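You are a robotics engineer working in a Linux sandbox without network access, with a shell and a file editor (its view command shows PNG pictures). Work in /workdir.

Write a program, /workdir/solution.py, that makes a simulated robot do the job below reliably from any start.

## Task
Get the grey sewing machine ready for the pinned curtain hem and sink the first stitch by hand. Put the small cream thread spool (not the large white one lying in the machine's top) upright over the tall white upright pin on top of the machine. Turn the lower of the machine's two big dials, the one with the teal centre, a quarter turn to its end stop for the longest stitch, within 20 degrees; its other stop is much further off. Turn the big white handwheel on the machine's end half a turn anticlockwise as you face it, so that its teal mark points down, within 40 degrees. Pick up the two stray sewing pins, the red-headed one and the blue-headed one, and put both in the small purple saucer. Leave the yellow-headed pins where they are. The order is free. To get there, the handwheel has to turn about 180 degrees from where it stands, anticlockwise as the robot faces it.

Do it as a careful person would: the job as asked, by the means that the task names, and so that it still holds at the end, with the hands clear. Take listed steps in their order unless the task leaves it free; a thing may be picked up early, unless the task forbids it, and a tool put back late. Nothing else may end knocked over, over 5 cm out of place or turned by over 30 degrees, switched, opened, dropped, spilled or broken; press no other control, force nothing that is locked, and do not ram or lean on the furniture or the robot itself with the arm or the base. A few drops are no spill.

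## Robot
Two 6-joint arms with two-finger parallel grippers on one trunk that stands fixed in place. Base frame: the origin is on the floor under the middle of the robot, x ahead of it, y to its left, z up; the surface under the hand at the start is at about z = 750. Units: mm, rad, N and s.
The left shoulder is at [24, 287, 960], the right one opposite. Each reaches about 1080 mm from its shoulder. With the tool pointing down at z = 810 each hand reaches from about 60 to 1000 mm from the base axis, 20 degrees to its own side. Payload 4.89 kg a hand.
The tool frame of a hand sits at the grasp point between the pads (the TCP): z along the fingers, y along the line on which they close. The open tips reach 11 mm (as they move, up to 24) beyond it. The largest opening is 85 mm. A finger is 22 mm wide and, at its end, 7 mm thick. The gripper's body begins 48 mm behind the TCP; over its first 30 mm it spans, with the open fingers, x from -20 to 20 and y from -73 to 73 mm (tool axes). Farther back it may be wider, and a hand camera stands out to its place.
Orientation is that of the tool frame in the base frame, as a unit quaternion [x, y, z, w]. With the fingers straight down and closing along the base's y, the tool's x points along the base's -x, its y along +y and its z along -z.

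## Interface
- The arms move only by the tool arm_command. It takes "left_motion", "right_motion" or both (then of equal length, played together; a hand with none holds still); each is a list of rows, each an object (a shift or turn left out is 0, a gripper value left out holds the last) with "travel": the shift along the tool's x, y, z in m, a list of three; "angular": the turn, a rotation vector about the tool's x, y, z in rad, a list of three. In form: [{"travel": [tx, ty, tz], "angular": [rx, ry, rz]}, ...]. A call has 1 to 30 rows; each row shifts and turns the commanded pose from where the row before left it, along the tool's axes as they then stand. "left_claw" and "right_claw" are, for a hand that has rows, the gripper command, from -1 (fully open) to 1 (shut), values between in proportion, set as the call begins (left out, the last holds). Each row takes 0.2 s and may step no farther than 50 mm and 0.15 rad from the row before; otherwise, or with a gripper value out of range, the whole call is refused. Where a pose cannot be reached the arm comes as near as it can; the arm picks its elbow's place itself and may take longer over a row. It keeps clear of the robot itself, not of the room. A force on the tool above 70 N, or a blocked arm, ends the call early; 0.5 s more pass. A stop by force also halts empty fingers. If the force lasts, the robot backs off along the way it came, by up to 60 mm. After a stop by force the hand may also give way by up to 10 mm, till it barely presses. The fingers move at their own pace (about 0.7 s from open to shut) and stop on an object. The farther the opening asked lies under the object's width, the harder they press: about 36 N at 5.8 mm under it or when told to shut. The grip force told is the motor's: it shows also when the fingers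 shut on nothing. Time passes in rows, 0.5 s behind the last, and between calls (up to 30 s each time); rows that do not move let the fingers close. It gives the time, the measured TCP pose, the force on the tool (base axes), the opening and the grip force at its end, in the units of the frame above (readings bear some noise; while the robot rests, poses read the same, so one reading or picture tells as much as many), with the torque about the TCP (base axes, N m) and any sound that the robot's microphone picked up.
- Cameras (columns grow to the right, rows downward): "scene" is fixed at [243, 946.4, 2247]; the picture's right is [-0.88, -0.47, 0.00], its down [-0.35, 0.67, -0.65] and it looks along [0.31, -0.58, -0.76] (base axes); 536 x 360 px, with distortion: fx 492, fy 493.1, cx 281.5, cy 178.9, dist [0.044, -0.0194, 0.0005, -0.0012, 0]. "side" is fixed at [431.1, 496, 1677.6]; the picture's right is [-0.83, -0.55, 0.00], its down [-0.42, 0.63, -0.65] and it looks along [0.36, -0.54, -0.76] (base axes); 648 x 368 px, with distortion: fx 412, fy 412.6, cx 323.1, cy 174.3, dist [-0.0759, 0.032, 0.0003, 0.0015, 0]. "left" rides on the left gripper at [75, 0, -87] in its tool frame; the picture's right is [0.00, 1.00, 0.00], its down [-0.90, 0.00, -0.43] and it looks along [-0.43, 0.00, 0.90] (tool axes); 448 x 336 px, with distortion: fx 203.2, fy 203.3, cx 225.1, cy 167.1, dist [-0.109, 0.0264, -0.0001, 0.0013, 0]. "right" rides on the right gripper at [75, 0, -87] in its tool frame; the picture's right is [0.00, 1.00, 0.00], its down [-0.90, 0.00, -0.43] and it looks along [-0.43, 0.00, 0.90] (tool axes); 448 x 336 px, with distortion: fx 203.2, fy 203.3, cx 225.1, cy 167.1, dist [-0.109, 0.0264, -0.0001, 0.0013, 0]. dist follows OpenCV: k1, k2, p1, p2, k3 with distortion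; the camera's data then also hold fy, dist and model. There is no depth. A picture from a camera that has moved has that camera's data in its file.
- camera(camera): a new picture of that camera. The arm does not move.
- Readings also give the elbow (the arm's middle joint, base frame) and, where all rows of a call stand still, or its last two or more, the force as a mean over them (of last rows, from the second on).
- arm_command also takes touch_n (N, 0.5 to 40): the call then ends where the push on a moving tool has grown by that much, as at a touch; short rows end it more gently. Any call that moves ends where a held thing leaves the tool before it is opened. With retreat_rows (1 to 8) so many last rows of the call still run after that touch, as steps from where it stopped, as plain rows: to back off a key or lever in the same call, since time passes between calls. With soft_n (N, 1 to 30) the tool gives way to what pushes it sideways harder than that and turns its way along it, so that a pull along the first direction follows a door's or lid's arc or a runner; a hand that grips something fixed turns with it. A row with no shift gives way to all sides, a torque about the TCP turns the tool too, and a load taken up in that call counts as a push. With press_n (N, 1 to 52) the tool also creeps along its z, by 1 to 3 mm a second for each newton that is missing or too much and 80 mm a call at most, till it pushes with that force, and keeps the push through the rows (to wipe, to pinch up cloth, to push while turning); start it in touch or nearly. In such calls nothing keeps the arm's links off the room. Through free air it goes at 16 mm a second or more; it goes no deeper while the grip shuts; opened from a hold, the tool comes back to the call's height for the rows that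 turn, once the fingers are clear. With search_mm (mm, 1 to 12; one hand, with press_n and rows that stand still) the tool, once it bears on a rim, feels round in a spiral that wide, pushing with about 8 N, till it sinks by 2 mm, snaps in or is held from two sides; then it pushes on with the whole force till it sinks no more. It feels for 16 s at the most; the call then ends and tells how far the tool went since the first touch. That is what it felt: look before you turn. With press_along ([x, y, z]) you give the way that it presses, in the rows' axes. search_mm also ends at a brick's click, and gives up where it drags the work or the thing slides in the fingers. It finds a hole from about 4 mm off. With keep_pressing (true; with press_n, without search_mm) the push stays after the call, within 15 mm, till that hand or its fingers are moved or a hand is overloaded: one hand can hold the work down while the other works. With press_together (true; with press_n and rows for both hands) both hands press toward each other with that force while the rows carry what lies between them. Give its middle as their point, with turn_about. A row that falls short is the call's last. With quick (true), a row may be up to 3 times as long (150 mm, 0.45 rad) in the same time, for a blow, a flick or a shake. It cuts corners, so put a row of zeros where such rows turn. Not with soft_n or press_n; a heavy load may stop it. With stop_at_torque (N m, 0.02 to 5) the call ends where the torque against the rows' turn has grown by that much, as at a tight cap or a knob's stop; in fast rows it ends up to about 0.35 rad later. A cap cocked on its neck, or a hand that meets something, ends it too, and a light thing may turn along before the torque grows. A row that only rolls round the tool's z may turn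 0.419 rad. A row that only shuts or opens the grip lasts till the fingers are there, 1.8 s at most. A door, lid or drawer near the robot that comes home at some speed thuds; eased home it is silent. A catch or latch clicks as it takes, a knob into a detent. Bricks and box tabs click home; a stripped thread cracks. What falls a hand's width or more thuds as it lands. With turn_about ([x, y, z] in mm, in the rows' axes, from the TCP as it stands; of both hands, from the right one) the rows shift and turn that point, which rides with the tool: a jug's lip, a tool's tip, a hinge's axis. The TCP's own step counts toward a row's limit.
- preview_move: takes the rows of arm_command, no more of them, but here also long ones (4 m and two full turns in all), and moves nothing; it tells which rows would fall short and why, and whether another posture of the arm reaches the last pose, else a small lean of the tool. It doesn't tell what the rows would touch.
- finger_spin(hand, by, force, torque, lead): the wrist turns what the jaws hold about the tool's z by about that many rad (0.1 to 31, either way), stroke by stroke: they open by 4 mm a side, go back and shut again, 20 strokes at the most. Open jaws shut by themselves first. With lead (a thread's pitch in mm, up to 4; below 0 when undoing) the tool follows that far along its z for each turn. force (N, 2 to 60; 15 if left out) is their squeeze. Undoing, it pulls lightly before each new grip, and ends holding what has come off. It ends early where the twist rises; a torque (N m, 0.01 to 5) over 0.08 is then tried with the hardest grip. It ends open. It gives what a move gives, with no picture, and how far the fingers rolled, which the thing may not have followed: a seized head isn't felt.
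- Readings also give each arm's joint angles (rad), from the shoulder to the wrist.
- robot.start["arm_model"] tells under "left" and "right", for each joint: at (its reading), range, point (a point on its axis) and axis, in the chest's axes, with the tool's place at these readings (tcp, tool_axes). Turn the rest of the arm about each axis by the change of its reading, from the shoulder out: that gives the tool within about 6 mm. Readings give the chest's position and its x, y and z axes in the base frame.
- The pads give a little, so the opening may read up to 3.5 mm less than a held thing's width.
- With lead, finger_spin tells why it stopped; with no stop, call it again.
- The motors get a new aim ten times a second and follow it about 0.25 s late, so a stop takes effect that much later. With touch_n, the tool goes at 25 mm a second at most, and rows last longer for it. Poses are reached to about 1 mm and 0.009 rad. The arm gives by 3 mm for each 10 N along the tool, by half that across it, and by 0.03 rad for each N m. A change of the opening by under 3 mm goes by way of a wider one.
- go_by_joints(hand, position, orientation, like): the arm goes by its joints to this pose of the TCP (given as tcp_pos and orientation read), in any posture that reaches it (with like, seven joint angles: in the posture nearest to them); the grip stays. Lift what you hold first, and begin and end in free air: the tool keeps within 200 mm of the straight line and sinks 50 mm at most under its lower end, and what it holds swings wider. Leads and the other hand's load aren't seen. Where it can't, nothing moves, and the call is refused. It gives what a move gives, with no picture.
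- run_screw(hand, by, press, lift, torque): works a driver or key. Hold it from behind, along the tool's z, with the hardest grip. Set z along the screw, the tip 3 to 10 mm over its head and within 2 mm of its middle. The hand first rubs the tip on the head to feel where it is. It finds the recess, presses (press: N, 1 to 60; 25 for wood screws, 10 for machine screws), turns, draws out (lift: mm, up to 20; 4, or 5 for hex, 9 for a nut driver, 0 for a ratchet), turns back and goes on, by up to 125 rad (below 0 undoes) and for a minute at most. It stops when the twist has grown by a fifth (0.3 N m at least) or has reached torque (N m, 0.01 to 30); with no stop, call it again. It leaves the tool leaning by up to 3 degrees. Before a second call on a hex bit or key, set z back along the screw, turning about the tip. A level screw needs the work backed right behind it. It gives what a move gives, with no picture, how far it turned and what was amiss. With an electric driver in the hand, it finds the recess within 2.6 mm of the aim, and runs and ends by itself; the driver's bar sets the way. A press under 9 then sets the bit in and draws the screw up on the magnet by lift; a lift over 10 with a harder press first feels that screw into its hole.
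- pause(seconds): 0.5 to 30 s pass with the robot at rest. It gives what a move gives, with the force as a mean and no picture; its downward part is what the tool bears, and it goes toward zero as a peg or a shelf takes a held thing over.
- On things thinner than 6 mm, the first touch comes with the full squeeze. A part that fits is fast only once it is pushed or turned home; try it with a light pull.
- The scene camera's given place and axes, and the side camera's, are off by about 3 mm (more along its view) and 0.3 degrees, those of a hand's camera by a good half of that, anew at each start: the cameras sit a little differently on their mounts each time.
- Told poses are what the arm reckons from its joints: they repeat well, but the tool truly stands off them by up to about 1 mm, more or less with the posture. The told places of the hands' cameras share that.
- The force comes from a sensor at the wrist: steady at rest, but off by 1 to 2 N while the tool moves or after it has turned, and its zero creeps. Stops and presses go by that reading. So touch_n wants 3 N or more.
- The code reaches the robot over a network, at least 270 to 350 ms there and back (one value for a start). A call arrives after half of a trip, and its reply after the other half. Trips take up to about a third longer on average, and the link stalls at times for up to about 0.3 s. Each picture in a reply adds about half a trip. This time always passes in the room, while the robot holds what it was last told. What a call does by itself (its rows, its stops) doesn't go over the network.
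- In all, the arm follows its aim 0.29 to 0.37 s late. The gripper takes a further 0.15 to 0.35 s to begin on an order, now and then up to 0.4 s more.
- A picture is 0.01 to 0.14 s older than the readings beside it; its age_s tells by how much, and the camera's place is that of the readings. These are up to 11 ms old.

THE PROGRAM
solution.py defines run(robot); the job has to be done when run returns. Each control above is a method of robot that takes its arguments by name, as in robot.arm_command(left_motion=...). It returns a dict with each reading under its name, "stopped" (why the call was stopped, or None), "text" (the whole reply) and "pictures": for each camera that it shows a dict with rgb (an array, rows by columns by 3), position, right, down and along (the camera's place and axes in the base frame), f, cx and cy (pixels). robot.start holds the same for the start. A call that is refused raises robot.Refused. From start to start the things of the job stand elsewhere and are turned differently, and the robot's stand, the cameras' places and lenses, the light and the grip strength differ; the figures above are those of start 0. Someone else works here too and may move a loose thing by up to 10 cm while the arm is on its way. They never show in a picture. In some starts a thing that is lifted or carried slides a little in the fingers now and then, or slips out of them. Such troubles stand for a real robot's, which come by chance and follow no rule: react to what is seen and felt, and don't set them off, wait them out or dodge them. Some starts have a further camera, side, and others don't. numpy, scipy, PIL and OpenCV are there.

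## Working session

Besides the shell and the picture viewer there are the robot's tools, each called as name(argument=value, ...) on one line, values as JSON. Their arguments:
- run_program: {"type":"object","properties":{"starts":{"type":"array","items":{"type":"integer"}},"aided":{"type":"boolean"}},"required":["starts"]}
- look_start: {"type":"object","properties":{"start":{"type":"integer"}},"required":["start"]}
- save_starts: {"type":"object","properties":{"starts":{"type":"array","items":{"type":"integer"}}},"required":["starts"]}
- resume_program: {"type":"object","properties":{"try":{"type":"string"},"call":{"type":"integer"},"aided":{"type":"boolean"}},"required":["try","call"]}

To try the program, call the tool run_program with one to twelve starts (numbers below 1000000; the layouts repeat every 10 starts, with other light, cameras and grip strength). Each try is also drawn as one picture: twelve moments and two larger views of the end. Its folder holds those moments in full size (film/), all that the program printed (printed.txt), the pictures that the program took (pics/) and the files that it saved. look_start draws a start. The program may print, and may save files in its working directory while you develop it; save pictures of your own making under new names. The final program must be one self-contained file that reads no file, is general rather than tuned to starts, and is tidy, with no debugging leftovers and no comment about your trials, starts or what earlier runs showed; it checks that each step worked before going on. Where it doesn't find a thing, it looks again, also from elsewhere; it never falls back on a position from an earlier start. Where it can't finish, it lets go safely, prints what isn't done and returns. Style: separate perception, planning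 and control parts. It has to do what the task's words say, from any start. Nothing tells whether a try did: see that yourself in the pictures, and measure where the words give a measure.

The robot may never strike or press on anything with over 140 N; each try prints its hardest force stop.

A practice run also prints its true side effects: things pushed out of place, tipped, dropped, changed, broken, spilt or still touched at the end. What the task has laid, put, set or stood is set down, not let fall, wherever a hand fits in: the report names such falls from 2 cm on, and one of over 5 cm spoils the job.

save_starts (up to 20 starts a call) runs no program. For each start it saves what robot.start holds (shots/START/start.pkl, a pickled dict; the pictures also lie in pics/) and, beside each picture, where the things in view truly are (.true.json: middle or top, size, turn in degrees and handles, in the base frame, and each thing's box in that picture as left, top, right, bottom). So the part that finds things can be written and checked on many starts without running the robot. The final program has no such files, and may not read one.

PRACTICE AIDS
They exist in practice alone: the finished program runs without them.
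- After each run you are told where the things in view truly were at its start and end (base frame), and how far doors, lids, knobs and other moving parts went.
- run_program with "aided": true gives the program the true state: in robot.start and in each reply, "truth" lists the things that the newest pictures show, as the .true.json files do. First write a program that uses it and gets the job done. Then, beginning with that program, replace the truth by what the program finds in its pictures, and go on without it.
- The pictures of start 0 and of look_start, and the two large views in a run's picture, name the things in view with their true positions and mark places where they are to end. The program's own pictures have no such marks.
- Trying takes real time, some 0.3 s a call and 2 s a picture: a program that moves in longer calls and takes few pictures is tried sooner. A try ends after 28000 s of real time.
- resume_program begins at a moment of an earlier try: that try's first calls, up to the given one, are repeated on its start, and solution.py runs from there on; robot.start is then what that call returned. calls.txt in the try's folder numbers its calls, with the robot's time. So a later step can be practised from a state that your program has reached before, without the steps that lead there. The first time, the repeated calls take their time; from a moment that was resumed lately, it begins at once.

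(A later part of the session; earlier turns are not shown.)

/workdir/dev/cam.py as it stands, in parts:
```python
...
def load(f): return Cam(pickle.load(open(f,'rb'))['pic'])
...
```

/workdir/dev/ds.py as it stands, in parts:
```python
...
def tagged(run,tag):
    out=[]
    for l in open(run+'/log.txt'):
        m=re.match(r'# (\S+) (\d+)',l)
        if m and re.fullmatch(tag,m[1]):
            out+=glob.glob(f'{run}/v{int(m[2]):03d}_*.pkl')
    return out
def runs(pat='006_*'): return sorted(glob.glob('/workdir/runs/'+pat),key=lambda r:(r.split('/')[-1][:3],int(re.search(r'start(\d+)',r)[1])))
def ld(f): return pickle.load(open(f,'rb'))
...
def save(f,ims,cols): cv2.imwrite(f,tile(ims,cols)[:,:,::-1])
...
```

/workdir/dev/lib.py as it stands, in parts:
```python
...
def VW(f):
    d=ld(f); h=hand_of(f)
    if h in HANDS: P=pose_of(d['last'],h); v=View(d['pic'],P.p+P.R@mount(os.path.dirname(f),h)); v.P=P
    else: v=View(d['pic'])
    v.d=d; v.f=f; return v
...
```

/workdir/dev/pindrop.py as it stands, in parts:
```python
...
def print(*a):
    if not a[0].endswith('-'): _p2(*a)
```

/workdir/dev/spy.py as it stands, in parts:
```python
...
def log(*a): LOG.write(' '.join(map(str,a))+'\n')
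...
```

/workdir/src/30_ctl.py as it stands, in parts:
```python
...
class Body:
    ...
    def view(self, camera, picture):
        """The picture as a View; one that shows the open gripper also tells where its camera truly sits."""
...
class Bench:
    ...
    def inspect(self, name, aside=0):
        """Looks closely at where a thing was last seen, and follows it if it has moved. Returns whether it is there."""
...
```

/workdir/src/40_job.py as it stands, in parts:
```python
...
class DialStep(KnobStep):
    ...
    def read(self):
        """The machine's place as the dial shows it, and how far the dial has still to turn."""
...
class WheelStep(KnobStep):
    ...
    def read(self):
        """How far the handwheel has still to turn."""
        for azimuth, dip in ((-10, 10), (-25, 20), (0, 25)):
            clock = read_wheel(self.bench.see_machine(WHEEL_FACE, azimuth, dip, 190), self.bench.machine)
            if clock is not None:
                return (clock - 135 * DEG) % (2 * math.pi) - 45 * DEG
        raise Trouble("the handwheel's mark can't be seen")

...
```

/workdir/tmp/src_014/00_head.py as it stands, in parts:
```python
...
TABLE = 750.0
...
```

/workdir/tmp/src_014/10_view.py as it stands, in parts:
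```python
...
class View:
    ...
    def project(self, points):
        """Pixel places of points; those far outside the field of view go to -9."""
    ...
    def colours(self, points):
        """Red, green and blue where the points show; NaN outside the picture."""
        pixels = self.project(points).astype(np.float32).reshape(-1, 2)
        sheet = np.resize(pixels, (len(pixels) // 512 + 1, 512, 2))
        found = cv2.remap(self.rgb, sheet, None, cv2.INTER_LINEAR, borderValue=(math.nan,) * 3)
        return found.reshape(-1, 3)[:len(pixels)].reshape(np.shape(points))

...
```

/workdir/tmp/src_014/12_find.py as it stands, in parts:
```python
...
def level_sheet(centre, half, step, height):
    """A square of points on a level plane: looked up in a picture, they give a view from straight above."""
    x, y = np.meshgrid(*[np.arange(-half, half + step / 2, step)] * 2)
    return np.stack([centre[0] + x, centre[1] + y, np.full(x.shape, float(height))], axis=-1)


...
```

View /workdir/tmp/e2.png

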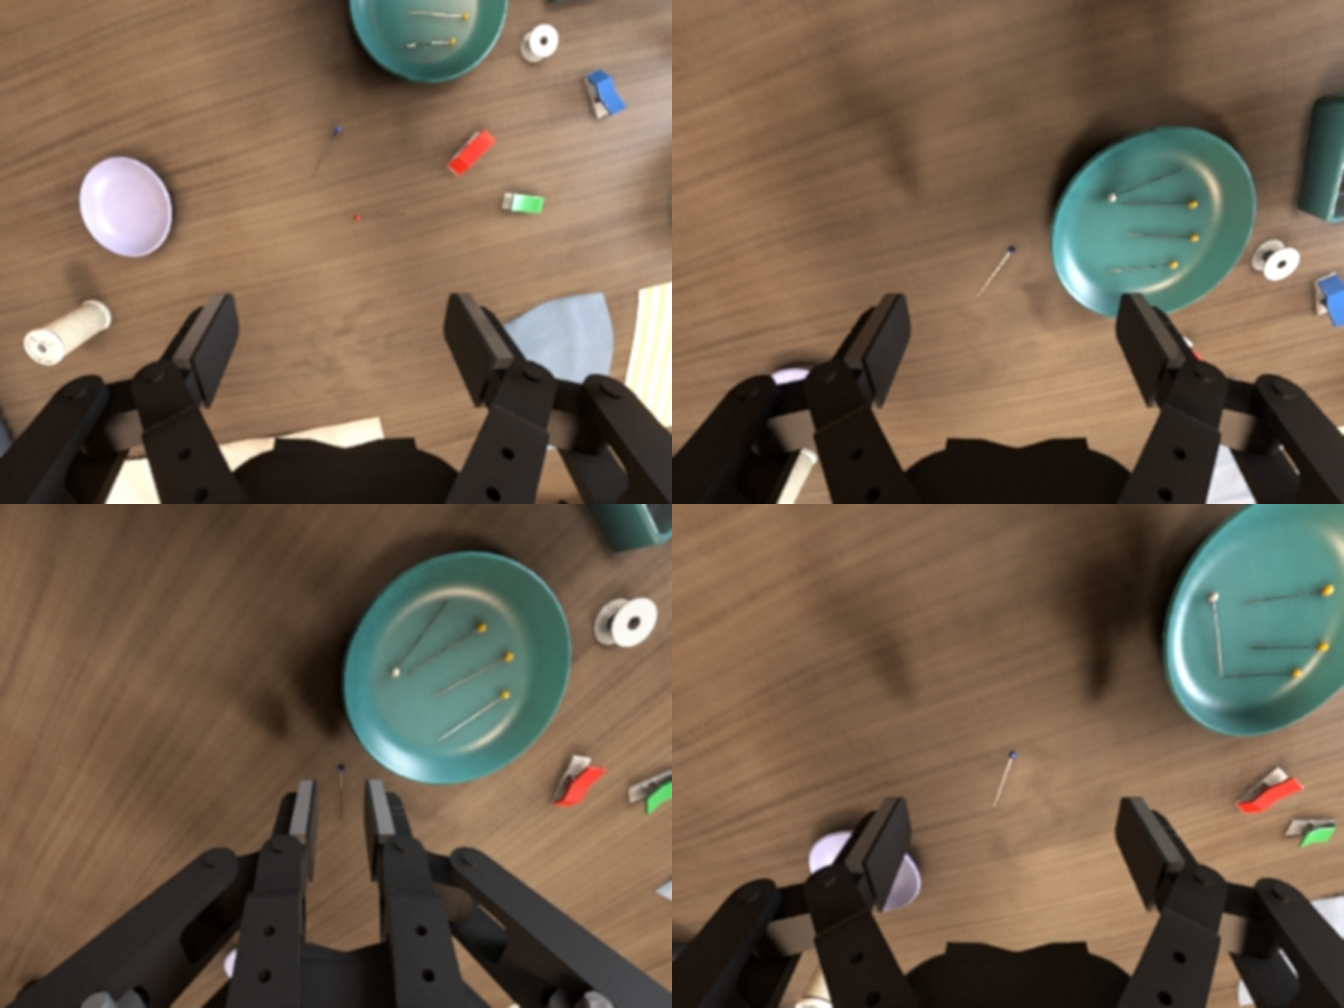

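```bash
cd /workdir/runs; for n in 30 31 32 38 39; do echo == $n; grep -E "DROP|PRINT|take.grip|take.feel|red pin|blue pin|in_saucer (red|blue) \[" 016_start$n/log.txt | grep -v None | sed 's/T \[[^]]*\]//; s/(left hand).*//; s/(right hand).*//; s/PRINT Working on both stray pins in the saucer//' | cut -c1-120 | head -$([ $n = 30 ] && echo 34 || echo 26); done
```

```text
== 30
     blue pin  [[773.88, 163.46, 752.0], [-0.12, -0.99, -0.0]]
     red pin  [[787.27, 235.21, 752.0], [0.74, -0.67, -0.0]]
     blue pin  [[773.73, 163.18, 752.0], [-0.12, -0.99, -0.0]]
     red pin  [[787.32, 235.5, 752.0], [0.74, -0.67, -0.0]]
     red pin  [[786.79, 235.24, 752.0], [0.75, -0.66, -0.0]]
16 26.3 take.feel L 10 {'touch_n': 3} [783.9, 238.6, 774.5] F [0.8, -0.1, -0.8]  w 20.5 0.1 STOP 10 
18 28.9 take.grip L 1 {'claw': 1.0} [783.8, 238.5, 774.5] F [0.1, -0.3, -1.0]  w 3.5 23.1  
DROP [765.2 167.6 812.1]
: dropped on purpose
     red pin  [[764.09, 160.85, 752.0], [0.87, -0.5, -0.0]]
     blue pin  [[773.66, 163.02, 752.0], [-0.97, -0.22, -0.0]]
     red pin  [[764.56, 160.55, 752.0], [0.87, -0.5, -0.0]]
     red pin  [[764.18, 160.95, 752.0], [0.87, -0.5, -0.0]]
32 53.0 take.feel L 11 {'touch_n': 3} [760.5, 162.3, 776.1] F [-0.1, 0.5, 0.6]  w 20.0 0.4 STOP 8 
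34 55.6 take.grip L 1 {'claw': 1.0} [760.7, 162.0, 777.4] F [-0.1, 0.3, 2.4]  w 0.0 17.0  
: the fingers missed the red pin
     red pin  [[764.14, 160.89, 752.0], [0.87, -0.5, -0.0]]
     red pin  [[763.97, 160.86, 752.0], [0.87, -0.5, -0.0]]
45 70.0 take.feel L 11 {'touch_n': 3} [760.4, 161.5, 775.9] F [0.7, -0.3, 0.3]  w 19.5 0.0 STOP 9 
47 72.6 take.grip L 1 {'claw': 1.0} [760.7, 161.4, 777.5] F [-0.6, 0.3, 3.0]  w 0.0 16.8  
: the fingers missed the red pin
     red pin  [[763.22, 160.64, 752.0], [0.81, -0.59, -0.0]]
     red pin  [[763.88, 160.98, 752.0], [0.81, -0.59, -0.0]]
58 86.2 take.feel L 10 {'touch_n': 3} [760.7, 162.5, 775.5] F [-0.2, 0.3, 0.8]  w 20.5 0.1 STOP 7 
60 88.8 take.grip L 1 {'claw': 1.0} [760.8, 162.4, 777.3] F [-0.1, -0.3, 3.5]  w 0.0 17.0  
: the fingers missed the red pin
     red pin  [[763.51, 160.83, 752.0], [0.8, -0.6, -0.0]]
     red pin  [[763.58, 160.59, 752.0], [0.92, 0.39, -0.0]]
71 103.3 take.feel L 10 {'touch_n': 3} [765.1, 159.4, 776.8] F [0.1, 0.0, 0.8]  w 19.5 0.2 STOP 8 
73 105.9 take.grip L 1 {'claw': 1.0} [764.8, 159.2, 777.8] F [-1.0, -0.6, 2.5]  w 0.0 16.2  
: the fingers missed the red pin
     red pin  [[767.79, 166.78, 752.0], [0.82, -0.57, -0.0]]
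     red pin  [[768.37, 166.45, 752.0], [0.47, 0.88, -0.0]]
84 120.0 take.feel L 11 {'touch_n': 3} [764.1, 166.2, 775.6] F [-0.2, 0.2, 0.7]  w 20.0 0.6 STOP 9 
== 31
     blue pin  [[720.04, 110.55, 752.0], [-0.87, -0.48, -0.0]]
     red pin  [[788.38, 140.84, 752.0], [0.77, 0.64, -0.0]]
     blue pin  [[720.67, 111.03, 752.0], [-0.91, -0.42, -0.0]]
     red pin  [[789.07, 140.51, 752.0], [0.78, 0.63, -0.0]]
     red pin  [[789.38, 139.81, 752.0], [0.77, 0.64, -0.0]]
16 28.3 take.feel L 11 {'touch_n': 3} [786.2, 137.3, 772.9] F [0.5, 0.3, -0.2]  w 20.0 0.2 STOP 11 
18 31.2 take.grip L 1 {'claw': 1.0} [786.2, 137.2, 773.0] F [0.7, -0.7, 0.0]  w 3.6 16.9  
DROP [619.9 113.  813.2]
: dropped on purpose
     red pin  [[637.06, 118.06, 752.0], [0.99, -0.1, -0.0]]
     red pin  [[637.97, 118.26, 752.0], [0.99, -0.12, -0.0]]
: the red pin is not seen where it was
     red pin  [[636.81, 117.98, 752.0], [0.99, -0.1, -0.0]]
     red pin  [[637.45, 117.85, 752.0], [0.99, -0.12, -0.0]]
41 66.1 take.feel L 11 {'touch_n': 3} [639.3, 118.0, 781.5] F [-1.6, -0.1, 1.3]  w 19.6 0.0 STOP 4 
43 68.8 take.grip L 1 {'claw': 1.0} [639.3, 118.0, 781.9] F [-0.6, -0.9, 0.3]  w 0.0 17.4  
: the fingers missed the red pin
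     red pin  [[636.78, 117.84, 752.0], [0.99, -0.1, -0.0]]
     red pin  [[637.34, 117.92, 752.0], [0.99, -0.1, -0.0]]
54 83.1 take.feel L 11 {'touch_n': 3} [640.1, 118.7, 779.8] F [0.6, 0.9, 1.6]  w 20.4 0.1 STOP 5 
56 86.1 take.grip L 1 {'claw': 1.0} [639.3, 118.2, 780.6] F [0.1, 0.5, -0.2]  w 0.0 14.9  
: the fingers missed the red pin
     red pin  [[637.45, 118.48, 752.0], [0.99, -0.12, -0.0]]
     red pin  [[636.88, 117.77, 752.0], [0.99, -0.12, -0.0]]
67 100.8 take.feel L 11 {'touch_n': 3} [639.3, 117.8, 778.4] F [-0.6, -0.6, -1.2]  w 20.4 0.1 STOP 7 
69 103.5 take.grip L 1 {'claw': 1.0} [638.6, 117.5, 779.1] F [0.2, -0.7, -0.8]  w 0.0 15.9  
== 32
     red pin  [[815.86, 234.18, 752.0], [0.86, -0.52, -0.0]]
     blue pin  [[694.71, 144.46, 752.0], [1.0, 0.03, -0.0]]
     red pin  [[815.84, 234.51, 752.0], [0.86, -0.52, -0.0]]
     blue pin  [[694.87, 144.85, 752.0], [1.0, 0.03, -0.0]]
     red pin  [[815.97, 234.32, 752.0], [0.85, -0.53, -0.0]]
     blue pin  [[695.19, 144.95, 752.0], [0.34, -0.94, -0.0]]
     red pin  [[816.1, 235.01, 752.0], [0.85, -0.53, -0.0]]
     red pin  [[816.27, 234.69, 752.0], [0.85, -0.53, -0.0]]
     red pin  [[816.36, 234.49, 752.0], [0.84, -0.54, -0.0]]
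24 40.8 take.feel L 10 {'touch_n': 3} [813.2, 236.0, 774.6] F [-0.7, 0.5, -0.5]  w 20.0 0.0 STOP 8 
26 43.7 take.grip L 1 {'claw': 1.0} [813.5, 236.2, 774.7] F [-0.2, 1.0, -0.4]  w 3.6 39.6  
DROP [862.3 235.2 813.2]
: dropped on purpose
     red pin  [[861.88, 234.17, 752.0], [0.02, 1.0, -0.0]]
     blue pin  [[694.52, 144.76, 752.0], [1.0, 0.03, -0.0]]
     red pin  [[862.98, 234.19, 752.0], [-0.93, 0.36, -0.0]]
     red pin  [[862.86, 233.71, 752.0], [0.96, 0.28, -0.0]]
40 65.9 take.feel L 11 {'touch_n': 3} [865.9, 232.0, 774.5] F [0.0, -0.4, 0.3]  w 20.3 0.0 STOP 11 
42 68.9 take.grip L 1 {'claw': 1.0} [865.9, 232.1, 774.5] F [-0.1, -0.6, 0.4]  w 3.6 39.3  
     blue pin  [[695.18, 145.21, 752.0], [1.0, 0.03, -0.0]]
     blue pin  [[695.18, 145.32, 752.0], [1.0, 0.02, -0.0]]
54 90.2 take.feel L 11 {'touch_n': 3} [691.3, 145.1, 774.4] F [0.2, 0.6, 0.8]  w 20.0 0.0 STOP 10 
56 93.2 take.grip L 1 {'claw': 1.0} [691.3, 145.2, 774.6] F [0.6, 0.1, 0.6]  w 3.6 39.4  
DROP [800.6 176.4 835.9]
: dropped on purpose
     find_pin_in_saucer red [[955.21, 229.57, 756.0], [-1.0, 0.02, -0.0]]
== 38
     red pin  [[809.94, 211.5, 752.0], [-0.31, -0.95, -0.0]]
     blue pin  [[694.97, 175.72, 752.0], [-0.07, -1.0, -0.0]]
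     red pin  [[810.21, 212.25, 752.0], [-0.29, -0.96, -0.0]]
     red pin  [[809.66, 211.76, 752.0], [-0.29, -0.96, -0.0]]
16 29.8 take.feel L 11 {'touch_n': 3} [810.1, 215.6, 774.0] F [0.6, -0.2, 0.8]  w 20.4 0.1 STOP 10 
18 32.7 take.grip L 1 {'claw': 1.0} [810.2, 215.6, 774.1] F [0.2, 0.0, 0.2]  w 3.6 31.5  
DROP [746.5  74.6 812.6]
: dropped on purpose
     find_pin_in_saucer red [[744.44, 70.12, 756.0], [-0.67, -0.74, -0.0]]
     blue pin  [[695.22, 176.85, 752.0], [-0.02, -1.0, -0.0]]
     blue pin  [[695.51, 176.17, 752.0], [-0.07, -1.0, -0.0]]
30 55.8 take.feel L 11 {'touch_n': 3} [694.5, 180.4, 774.0] F [-0.5, 0.2, 0.7]  w 20.4 0.0 STOP 10 
32 58.9 take.grip L 1 {'claw': 1.0} [694.6, 180.3, 774.0] F [0.2, 0.1, 0.1]  w 0.0 25.8  
: the fingers missed the blue pin
     find_pin_in_saucer red [[744.61, 69.75, 756.0], [-0.67, -0.74, -0.0]]
     blue pin  [[603.96, 144.22, 752.0], [0.33, -0.95, -0.0]]
     blue pin  [[603.91, 143.95, 752.0], [0.31, -0.95, -0.0]]
     blue pin  [[603.87, 143.65, 752.0], [0.31, -0.95, -0.0]]
45 77.6 take.feel L 11 {'touch_n': 3} [602.4, 148.1, 774.1] F [0.4, 0.0, -0.1]  w 20.1 0.1 STOP 10 
47 80.4 take.grip L 1 {'claw': 1.0} [602.4, 148.1, 774.3] F [0.1, 0.3, 0.0]  w 3.6 31.3  
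     find_pin_in_saucer red [[744.63, 70.34, 756.0], [-0.66, -0.75, -0.0]]
     find_pin_in_saucer blue [[729.71, 44.73, 756.0], [0.97, -0.26, -0.0]]
PRINT Done: both stray pins in the saucer
== 39
     red pin  [[828.3, 109.25, 752.0], [0.34, -0.94, -0.0]]
     red pin  [[828.53, 108.07, 752.0], [0.36, -0.93, -0.0]]
     blue pin  [[758.38, 155.6, 752.0], [0.86, -0.52, -0.0]]
     red pin  [[828.59, 109.05, 752.0], [0.37, -0.93, -0.0]]
     red pin  [[828.52, 109.47, 752.0], [0.36, -0.93, -0.0]]
16 29.6 take.feel L 10 {'touch_n': 3} [827.3, 112.9, 774.0] F [0.0, 0.0, 0.5]  w 20.1 0.0 STOP 10 
18 32.8 take.grip L 1 {'claw': 1.0} [827.4, 112.9, 774.2] F [0.3, -0.2, 0.4]  w 3.6 29.7  
DROP [892.2 125.8 813.4]
: dropped on purpose
     find_pin_in_saucer red [[895.75, 126.07, 756.0], [0.63, -0.78, -0.0]]
     blue pin  [[758.87, 156.34, 752.0], [0.86, -0.52, -0.0]]
     blue pin  [[758.84, 156.68, 752.0], [0.85, -0.53, -0.0]]
30 57.0 take.feel L 11 {'touch_n': 3} [755.0, 158.3, 774.0] F [0.2, 0.0, 0.5]  w 19.6 0.0 STOP 9 
32 60.1 take.grip L 1 {'claw': 1.0} [755.1, 158.3, 774.1] F [-0.4, -0.3, -0.5]  w 3.6 30.4  
     find_pin_in_saucer red [[895.87, 125.86, 756.0], [0.62, -0.79, -0.0]]
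     find_pin_in_saucer blue [[906.54, 133.07, 756.0], [0.97, 0.26, -0.0]]
PRINT Done: both stray pins in the saucer
```

```bash
cd /workdir; cat src/10_view.py; cat dev/ds.py dev/resume.py dev/only.py dev/ed.py; grep -h "Working" runs/01[0-4]_start1??/printed.txt | sort | uniq -c
```

```text
# ======================================================================================
# Perception
# ======================================================================================

SHAFT_WAYS = np.array([heading(azimuth * DEG) for azimuth in range(360)])

# Points on a thing's outline and, for each, the way out of the thing, square to the line of sight.
Outline = namedtuple("Outline", "points out")


class View:
    """A picture and the geometry of the camera that took it."""

    def __init__(self, picture, eye=None):
        self.rgb = cv2.GaussianBlur(np.asarray(picture["rgb"], np.float32), (0, 0), 0.6)
        self.eye = np.asarray(picture["position"] if eye is None else eye, float)
        self.axes = unit(np.array([picture["right"], picture["down"], picture["along"]], float))
        self.focal = float(picture["f"])
        self.lens = np.array([[self.focal, 0, picture["cx"]], [0, picture.get("fy", self.focal), picture["cy"]], [0, 0, 1]])
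        self.bend = np.asarray(picture.get("dist", np.zeros(5)), float)

    def project(self, points):
        """Pixel places of points; those far outside the field of view go to -9."""
        local = (points - self.eye) @ self.axes.T
        x, y = np.moveaxis(local[..., :2] / np.maximum(local[..., 2:], 1e-3), -1, 0)
        k1, k2, p1, p2, k3 = self.bend
        r = x * x + y * y
        gain = 1 + r * (k1 + r * (k2 + r * k3))
        bent = np.stack([x * gain + 2 * p1 * x * y + p2 * (r + 2 * x * x), y * gain + 2 * p2 * x * y + p1 * (r + 2 * y * y)], -1)
        return np.where(r[..., None] < 3, bent * np.diag(self.lens)[:2] + self.lens[:2, 2], -9)

    def colours(self, points):
        """Red, green and blue where the points show; NaN outside the picture."""
        pixels = self.project(points).astype(np.float32).reshape(-1, 2)
        sheet = np.resize(pixels, (len(pixels) // 512 + 1, 512, 2))
        found = cv2.remap(self.rgb, sheet, None, cv2.INTER_LINEAR, borderValue=(math.nan,) * 3)
        return found.reshape(-1, 3)[:len(pixels)].reshape(np.shape(points))

    def tones(self, points):
        """Colours as logarithms, so that their differences don't depend on the light."""
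        return np.log(self.colours(points) + 10)

    def pixel_size(self, points):
        return np.linalg.norm(points - self.eye, axis=-1, keepdims=True) / self.focal

    def steps(self, outline, offsets, gap):
        """The relative fall in colour from inside to outside, over gap pixels, at pixel offsets across the outline."""
        across = (outline.out * self.pixel_size(outline.points))[..., None, :]
        inside, outside = (self.colours(outline.points[..., None, :] + across * (np.asarray(offsets) + side)[:, None])
                           for side in (-gap / 2, gap / 2))
        return np.nan_to_num((inside - outside) / ((inside + outside).mean(axis=-2, keepdims=True) / 2 + 20))


def brighter(step):
    return np.maximum(step.mean(axis=-1), 0)


def darker(step):
    return brighter(-step)


def different(step):
    return np.sqrt(np.square(step).mean(axis=-1) + 3 * step.var(axis=-1))


def joined(*outlines):
    return Outline(*(np.concatenate(part, axis=-2) for part in zip(*outlines)))


def outline_along(eye, points, tangents, outward):
    out = unit(np.cross(tangents, points - eye))
    return Outline(points, out * np.sign(np.sum(out * outward, axis=-1, keepdims=True)))


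def segment(eye, a, b, outward, count):
    a, b, outward = (np.asarray(v, float)[..., None, :] for v in (a, b, outward))
    return outline_along(eye, a + (b - a) * np.linspace(0.1, 0.9, count)[:, None], b - a, outward)


def toward_eye(eye, centre, axis):
    """The way from an axis to the eye, square to that axis, and the way square to both."""
    side = unit(np.cross(axis, eye - centre) + 1e-9)
    return np.cross(side, axis), side


def arc(eye, centre, axis, radius, count, first=-180, last=180):
    """Part of a circle; its angles (degrees) count from the side that is nearest to the eye."""
    near, side = (v[..., None, :] for v in toward_eye(eye, centre, axis))
    angles = (first + (last - first) * (np.arange(count)[:, None] + 0.5) / count) * DEG
    radial = np.cos(angles) * near + np.sin(angles) * side
    return outline_along(eye, centre[..., None, :] + radius * radial, np.cos(angles) * side - np.sin(angles) * near, radial)


def flanks(eye, a, b, radius, count):
    """The two straight sides of a cylinder from a to b."""
    near, side = toward_eye(eye, a, unit(b - a))
    lean = radius / np.maximum(np.sum((eye - a) * near, axis=-1, keepdims=True), 2 * radius)
    ways = [lean * near + sign * np.sqrt(1 - lean ** 2) * side for sign in (1, -1)]
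    return joined(*(segment(eye, a + radius * way, b + radius * way, way, count) for way in ways))


def edge_score(view, outline, kind, gap):
    """From 0 to 1: how well the picture bears out each of a stack of outlines."""
    return np.tanh(kind(view.steps(outline, [0], gap))[..., 0] / 0.25).mean(axis=-1)


def grid(*ranges):
    return np.stack(np.meshgrid(*ranges, indexing="ij"), axis=-1).reshape(-1, len(ranges))


def fit(model, guess, spread, reaches=(5, 3, 2, 2)):
    """Adjusts parameters until the model's outlines lie on edges of the pictures.

    model(parameters) lists (view, outline, kind of edge); spread is how well guess is known.
    Returns the parameters and the share of the outline that ends on an edge.
    """
    guess = best = np.asarray(guess, float)
    for reach in reaches:
        offsets, found = np.arange(-reach, reach + 0.01, 0.25), []
        for view, outline, kind in model(best):
            strength = kind(view.steps(outline, offsets, 2))
            peak = (strength * np.exp(-0.5 * (offsets / reach) ** 2)).argmax(axis=1)
            height = strength[np.arange(len(peak)), peak]
            crest = np.maximum(strength - 0.75 * height[:, None], 0) * (np.abs(offsets - offsets[peak, None]) <= 1.5) + 1e-9
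            edge = outline.points + outline.out * view.pixel_size(outline.points) * (crest @ offsets / crest.sum(axis=1))[:, None]
            found.append((unit(edge - view.eye), np.tanh((height / 0.1) ** 2)))
        trust = np.concatenate([weight for _, weight in found])

        def misses(parameters):
            return np.concatenate([view.focal * np.sum(outline.out * (rays - unit(outline.points - view.eye)), axis=1)
                                   for (view, outline, _), (rays, _) in zip(model(parameters), found)])

        for _ in range(4):
            miss = misses(best)
            slopes = np.column_stack([(misses(best + nudge) - miss) * 100 for nudge in np.diag(spread) / 100])
            weighted = slopes.T * trust / (1 + (miss / (0.3 * reach)) ** 2)
            best = best - spread * np.linalg.solve(weighted @ slopes + np.eye(len(best)), weighted @ miss + (best - guess) / spread)
    return best, float(np.mean(trust * (np.abs(misses(best)) < 1.0)))


def find_mount(picture, pose):
    """The true place of a hand's camera in the tool frame, from how the open gripper shows in its picture."""
    edges = [((8.9, 0, -50.3), (8.9, 8, -48.1), Z, 6), ((8.9, 8, -48.1), (8.9, 15.6, -48.1), Z, 6),
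             ((8.9, 15.6, -48.1), (8.9, 15.6, -50.7), Y, 4), ((19.8, 17.7, -63.4), (19.8, 31.2, -47.8), -Y, 12),
             ((-10.5, 42.5, -24.4), (-10.5, 42.5, 10.2), -X, 8), ((-10.5, 42.5, 10.2), (11.3, 42.6, 10.1), Z, 6)]
    view = View(picture, pose.p + pose.R @ CAMERA_AT)
    points, out = joined(*(segment(CAMERA_AT, side * a, side * b, side * outward, count)
                           for side in (X + Y + Z, X - Y + Z) for a, b, outward, count in edges))

    def gripper(mount):
        return Outline(view.eye + (points - mount[..., None, :]) @ pose.R.T, out @ pose.R.T)

    mounts = CAMERA_AT + grid(*[np.arange(-5, 5.1)] * 3)
    guess = mounts[edge_score(view, gripper(mounts), darker, 5).argmax()]
    mount, support = fit(lambda mount: [(view, gripper(mount), darker)], guess, np.full(3, 3.0), (4, 2, 2))
    return mount if support > 0.7 else None


import glob,re,pickle,os,sys,numpy as np,cv2
def tagged(run,tag):
    out=[]
    for l in open(run+'/log.txt'):
        m=re.match(r'# (\S+) (\d+)',l)
        if m and re.fullmatch(tag,m[1]):
            out+=glob.glob(f'{run}/v{int(m[2]):03d}_*.pkl')
    return out
def runs(pat='006_*'): return sorted(glob.glob('/workdir/runs/'+pat),key=lambda r:(r.split('/')[-1][:3],int(re.search(r'start(\d+)',r)[1])))
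def ld(f): return pickle.load(open(f,'rb'))
def tile(ims,cols):
    H=max(i.shape[0] for i in ims); W=max(i.shape[1] for i in ims)
    c=np.zeros(((len(ims)+cols-1)//cols*H,cols*W,3),np.uint8)
    for k,i in enumerate(ims):
        if i.ndim==2: i=np.dstack([i]*3)
        c[k//cols*H:k//cols*H+i.shape[0],k%cols*W:k%cols*W+i.shape[1]]=i
    return c
def save(f,ims,cols): cv2.imwrite(f,tile(ims,cols)[:,:,::-1])
if __name__=='__main__':
    pat,tag,k,sc,cols=sys.argv[1:6]
    ims=[]
    for r in runs(pat):
        for f in eval(f'tagged(r,tag)[{k}]'):
            im=cv2.resize(ld(f)['pic']['rgb'],None,fx=float(sc),fy=float(sc),interpolation=cv2.INTER_AREA if float(sc)<1 else cv2.INTER_CUBIC)
            cv2.putText(im,r.split('/')[-1]+' '+f.split('/')[-1][:4],(2,12),0,.4,(255,255,0),1); ims.append(im)
    save('/workdir/tmp/z.png',ims,int(cols))

# practice only: fills in what a resumed start lacks
_run2=run
def run(robot):
    log('KEYS',list(robot.start),list(robot.start.get('pictures',{})))
    robot.start.setdefault('arm_model',{'left': {'point': [[60.0, 420.0, 0.0], [-6.0, 298.8, 0.0], [-6.0, 298.8, 0.0], [35.9, 425.2, 424.3], [348.9, 254.7, 587.5], [288.1, 143.2, 587.5], [376.0, 95.3, 487.6]], 'range': [[-2.96706, 2.96706], [-1.65806, 1.95477], [0.0, 0.0], [0.03491, 2.86234], [-1.15192, 4.76475], [-2.96706, 2.96706], [-3.05433, 3.05433]]}, 'right': {'point': [[60.0, -420.0, 0.0], [23.5, -286.9, 0.0], [23.5, -286.9, 0.0], [-69.8, -448.3, 403.8], [265.3, -356.4, 585.2], [231.7, -234.0, 585.2], [328.1, -207.4, 485.3]], 'range': [[-2.96706, 2.96706], [-1.65806, 1.95477], [0.0, 0.0], [0.03491, 2.86234], [-1.15192, 4.76475], [-2.96706, 2.96706], [-3.05433, 3.05433]]}})
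    if 'scene' not in robot.start.get('pictures',{}): robot.start['pictures']=robot.camera(camera='scene')['pictures']
    _run2(robot)

for _c in(DialStep,WheelStep,PinsStep): _c.carry_out=lambda s:'skipped in practice'
import os; os.chdir('/workdir')
def sub(f,a,b,n=None):
    f='src/'+[x for x in os.listdir('src') if x.startswith(str(f))][0]
    s=open(f).read(); assert a in s,(f,a); assert n or s.count(a)==1,(f,a,s.count(a)); open(f,'w').write(s.replace(a,b))
      5 Working on both stray pins in the saucer: it slipped from the fingers
      6 Working on the spool on its pin: it slipped from the fingers
      3 Working on the spool on its pin: the spool had to be stood where the other grip is possible
      2 Working on the spool on its pin: the spool has moved
      1 Working on the spool on its pin: the spool is not on the pin
      9 Working on the spool on its pin: the spool is nowhere to be seen
      7 Working on the spool on its pin: the spool is out of reach
      1 Working on the spool on its pin: there is no place to stand the spool
```

```bash
cd /workdir; cat src/12_find.py | sed -n 1,32p; cd tmp; cat > e3.py <<'E'
import sys; sys.path.insert(0,'/workdir/dev')
from lib import *
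# gather inspect views with the found thing
out=[]
for r in runs('01[0-6]_*'):
    L=open(r+'/log.txt').read().split('\n') if os.path.exists(r+'/log.txt') else []
    for i,l in enumerate(L):
        m=re.match(r'# (\S*inspect.see) (\d+)',l)
        if m:
            k=re.match(r'\s+(spool|red pin|blue pin)\s+(\[.*)',L[i+1])
            if k:
                th=np.array(eval(k[2])); f=glob.glob(f'{r}/v{int(m[2]):03d}_*.pkl')[0]
                out.append((f,k[1],th))
pickle.dump(out,open('INS.pkl','wb')); print(len(out))
E
OMP_NUM_THREADS=1 python3 e3.py
```

```text
def tealer(step):
    return np.maximum(-step[..., 0], 0)


def level_sheet(centre, half, step, height):
    """A square of points on a level plane: looked up in a picture, they give a view from straight above."""
    x, y = np.meshgrid(*[np.arange(-half, half + step / 2, step)] * 2)
    return np.stack([centre[0] + x, centre[1] + y, np.full(x.shape, float(height))], axis=-1)


def smooth(image, sigma):
    known = np.isfinite(image)
    total, weight = (cv2.GaussianBlur(part.astype(np.float32), (0, 0), sigma) for part in (np.where(known, image, 0), known))
    return np.where(known, total / np.maximum(weight, 1e-6), np.nan)


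def around(image, radius, count=12):
    """For each pixel, the values on a ring about it, stacked along a new first axis."""
    height, width = image.shape
    edge = math.ceil(radius)
    padded = np.pad(image, edge, constant_values=np.nan)
    shifts = [np.round(edge + radius * heading(2 * math.pi * k / count)[:2]).astype(int) for k in range(count)]
    return np.array([padded[row:row + height, column:column + width] for row, column in shifts])


def peaks(sheet, response, least, count):
    """The highest local maxima of response, as (place on the sheet, value)."""
    response = np.nan_to_num(response, nan=-9).astype(np.float32)
    top = (response > least) & (response == cv2.dilate(response, np.ones((9, 9))))
    return sorted(zip(sheet[top], response[top]), key=lambda peak: -peak[1])[:count]


153
```

```bash
cd /workdir/tmp; cat > e4.py <<'E'
import sys; sys.path.insert(0,'/workdir/dev')
from lib import *
def cl(view,place):
    sheet=level_sheet(place,57,3.0,TABLE+10)
    tones=view.tones(sheet); tones=tones-np.nanmedian(tones,axis=(0,1))
    light=tones.mean(-1); hue=tones.std(-1)
    return sheet,light,hue
D=pickle.load(open('INS.pkl','rb')); ims=[]; sc=[]
for f,n,th in D:
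    v=VW(f); sheet,light,hue=cl(v,th[0])
    m=(hue>0.22)|(light>0.5)|(light<-0.8)
    big=np.nan_to_num(v.colours(level_sheet(th[0],58,.75,TABLE+10))).astype(np.uint8)
    for cond,col in((hue>0.22,(255,0,0)),(light>0.5,(0,0,255)),(light<-0.8,(0,255,0))):
        for a,b in zip(*np.nonzero(cond)): big[a*4+1,b*4+1]=col;big[a*4+2,b*4+1]=col
    cv2.putText(big,f.split('/')[-2].replace('start','')+f.split('/')[-1][1:4].rjust(4),(2,10),0,.35,(255,255,0),1)
    ims.append(big); sc.append(m.sum())
o=np.argsort(sc)[::-1]
save('z.png',[ims[i] for i in list(o[:36])+list(o[36::6])[:18]],9)
E
OMP_NUM_THREADS=1 python3 e4.py
```

```text
(no output)
```

View /workdir/tmp/z.png

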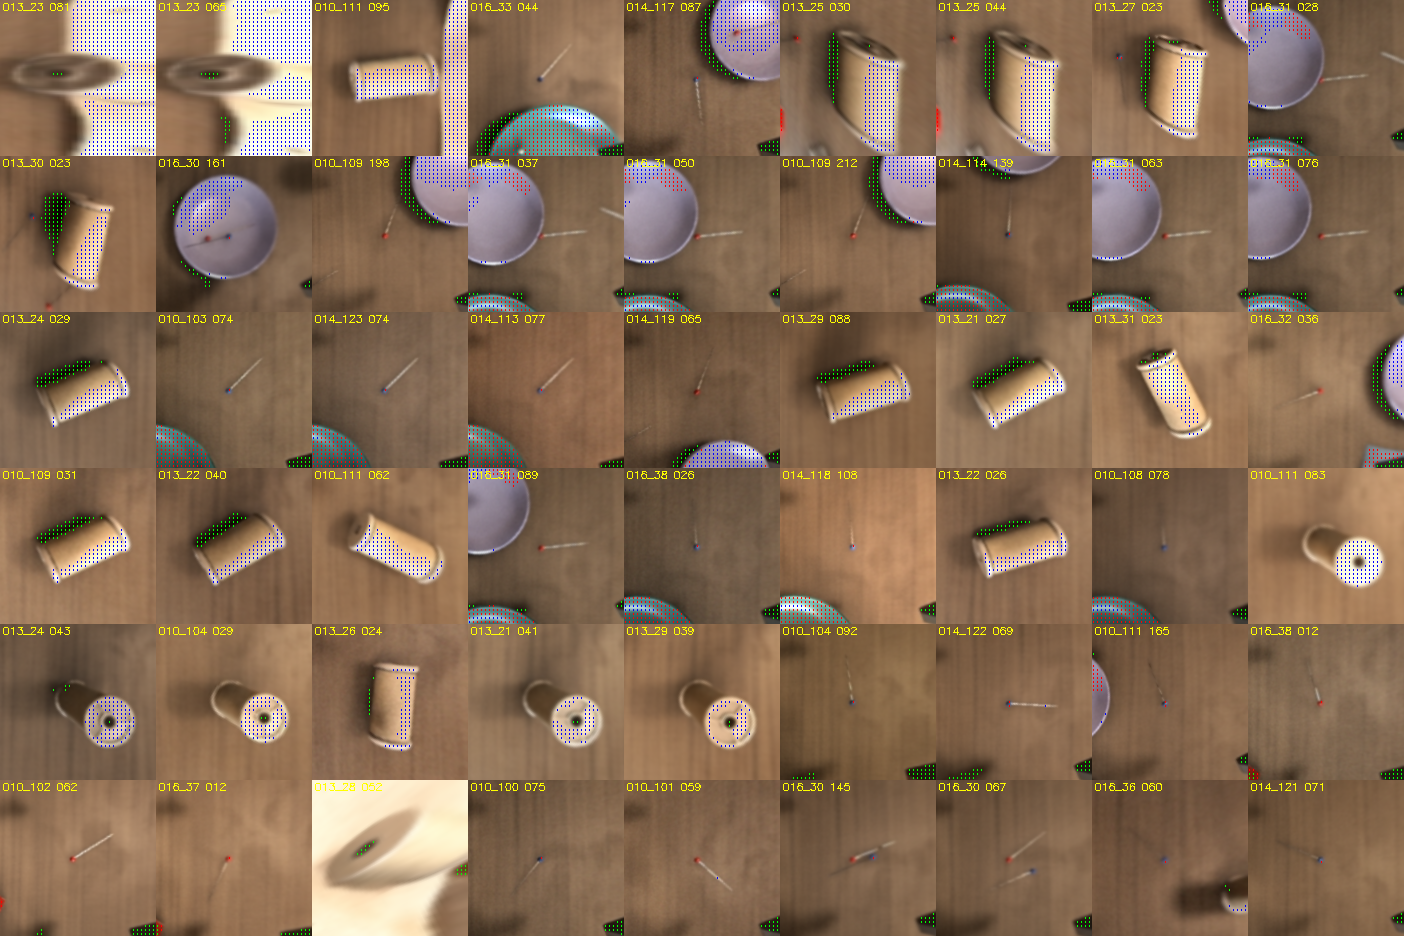

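```bash
cd /workdir; cp -r src tmp/src_016; cd tmp; cat > e5.py <<'E'
import sys; sys.path.insert(0,'/workdir/dev')
from lib import *
# how do remote, clips, bobbins look?  (views from scans)
ims=[]
seen=set()
for r in runs('01[36]_*'):
    for f in tagged(r,r'.*(scan|inspect).see'):
        d=ld(f)
        for t in d['truth'] or []:
            if t['name'] in('remote control','empty bobbin') and (r,t['name']) not in seen:
                v=VW(f); c=np.array(t['centre']); uv=v.project(c)
                if 60<uv[0]<390 and 40<uv[1]<170:
                    seen.add((r,t['name'])); 
                    if len(ims)<2: print(t)
                    sheet=level_sheet(c,57,3.0,TABLE+14); tones=v.tones(sheet); tones=tones-np.nanmedian(tones,axis=(0,1))
                    light=tones.mean(-1); hue=tones.std(-1)
                    big=np.nan_to_num(v.colours(level_sheet(c,58,.75,TABLE+14))).astype(np.uint8)
                    for cond,col in((hue>0.14,(255,0,0)),(light>0.5,(0,0,255)),(light<-0.8,(0,255,0))):
                        for a,b in zip(*np.nonzero(cond)): big[a*4+1,b*4+1]=col;big[a*4+2,b*4+1]=col
                    ims.append(big)
save('z.png',ims[:27],9)
E
OMP_NUM_THREADS=1 python3 e5.py
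```

```text
{'name': 'remote control', 'centre': [675.0, -190.0, 759.0], 'size': [42.0, 140.0, 17.0], 'yaw': -142.0, 'tilt': 0, 'foot_top_z': [750.0, 767.0]}
{'name': 'remote control', 'centre': [675.0, -190.0, 759.0], 'size': [42.0, 140.0, 17.0], 'yaw': -142.0, 'tilt': 0, 'foot_top_z': [750.0, 767.0]}
```

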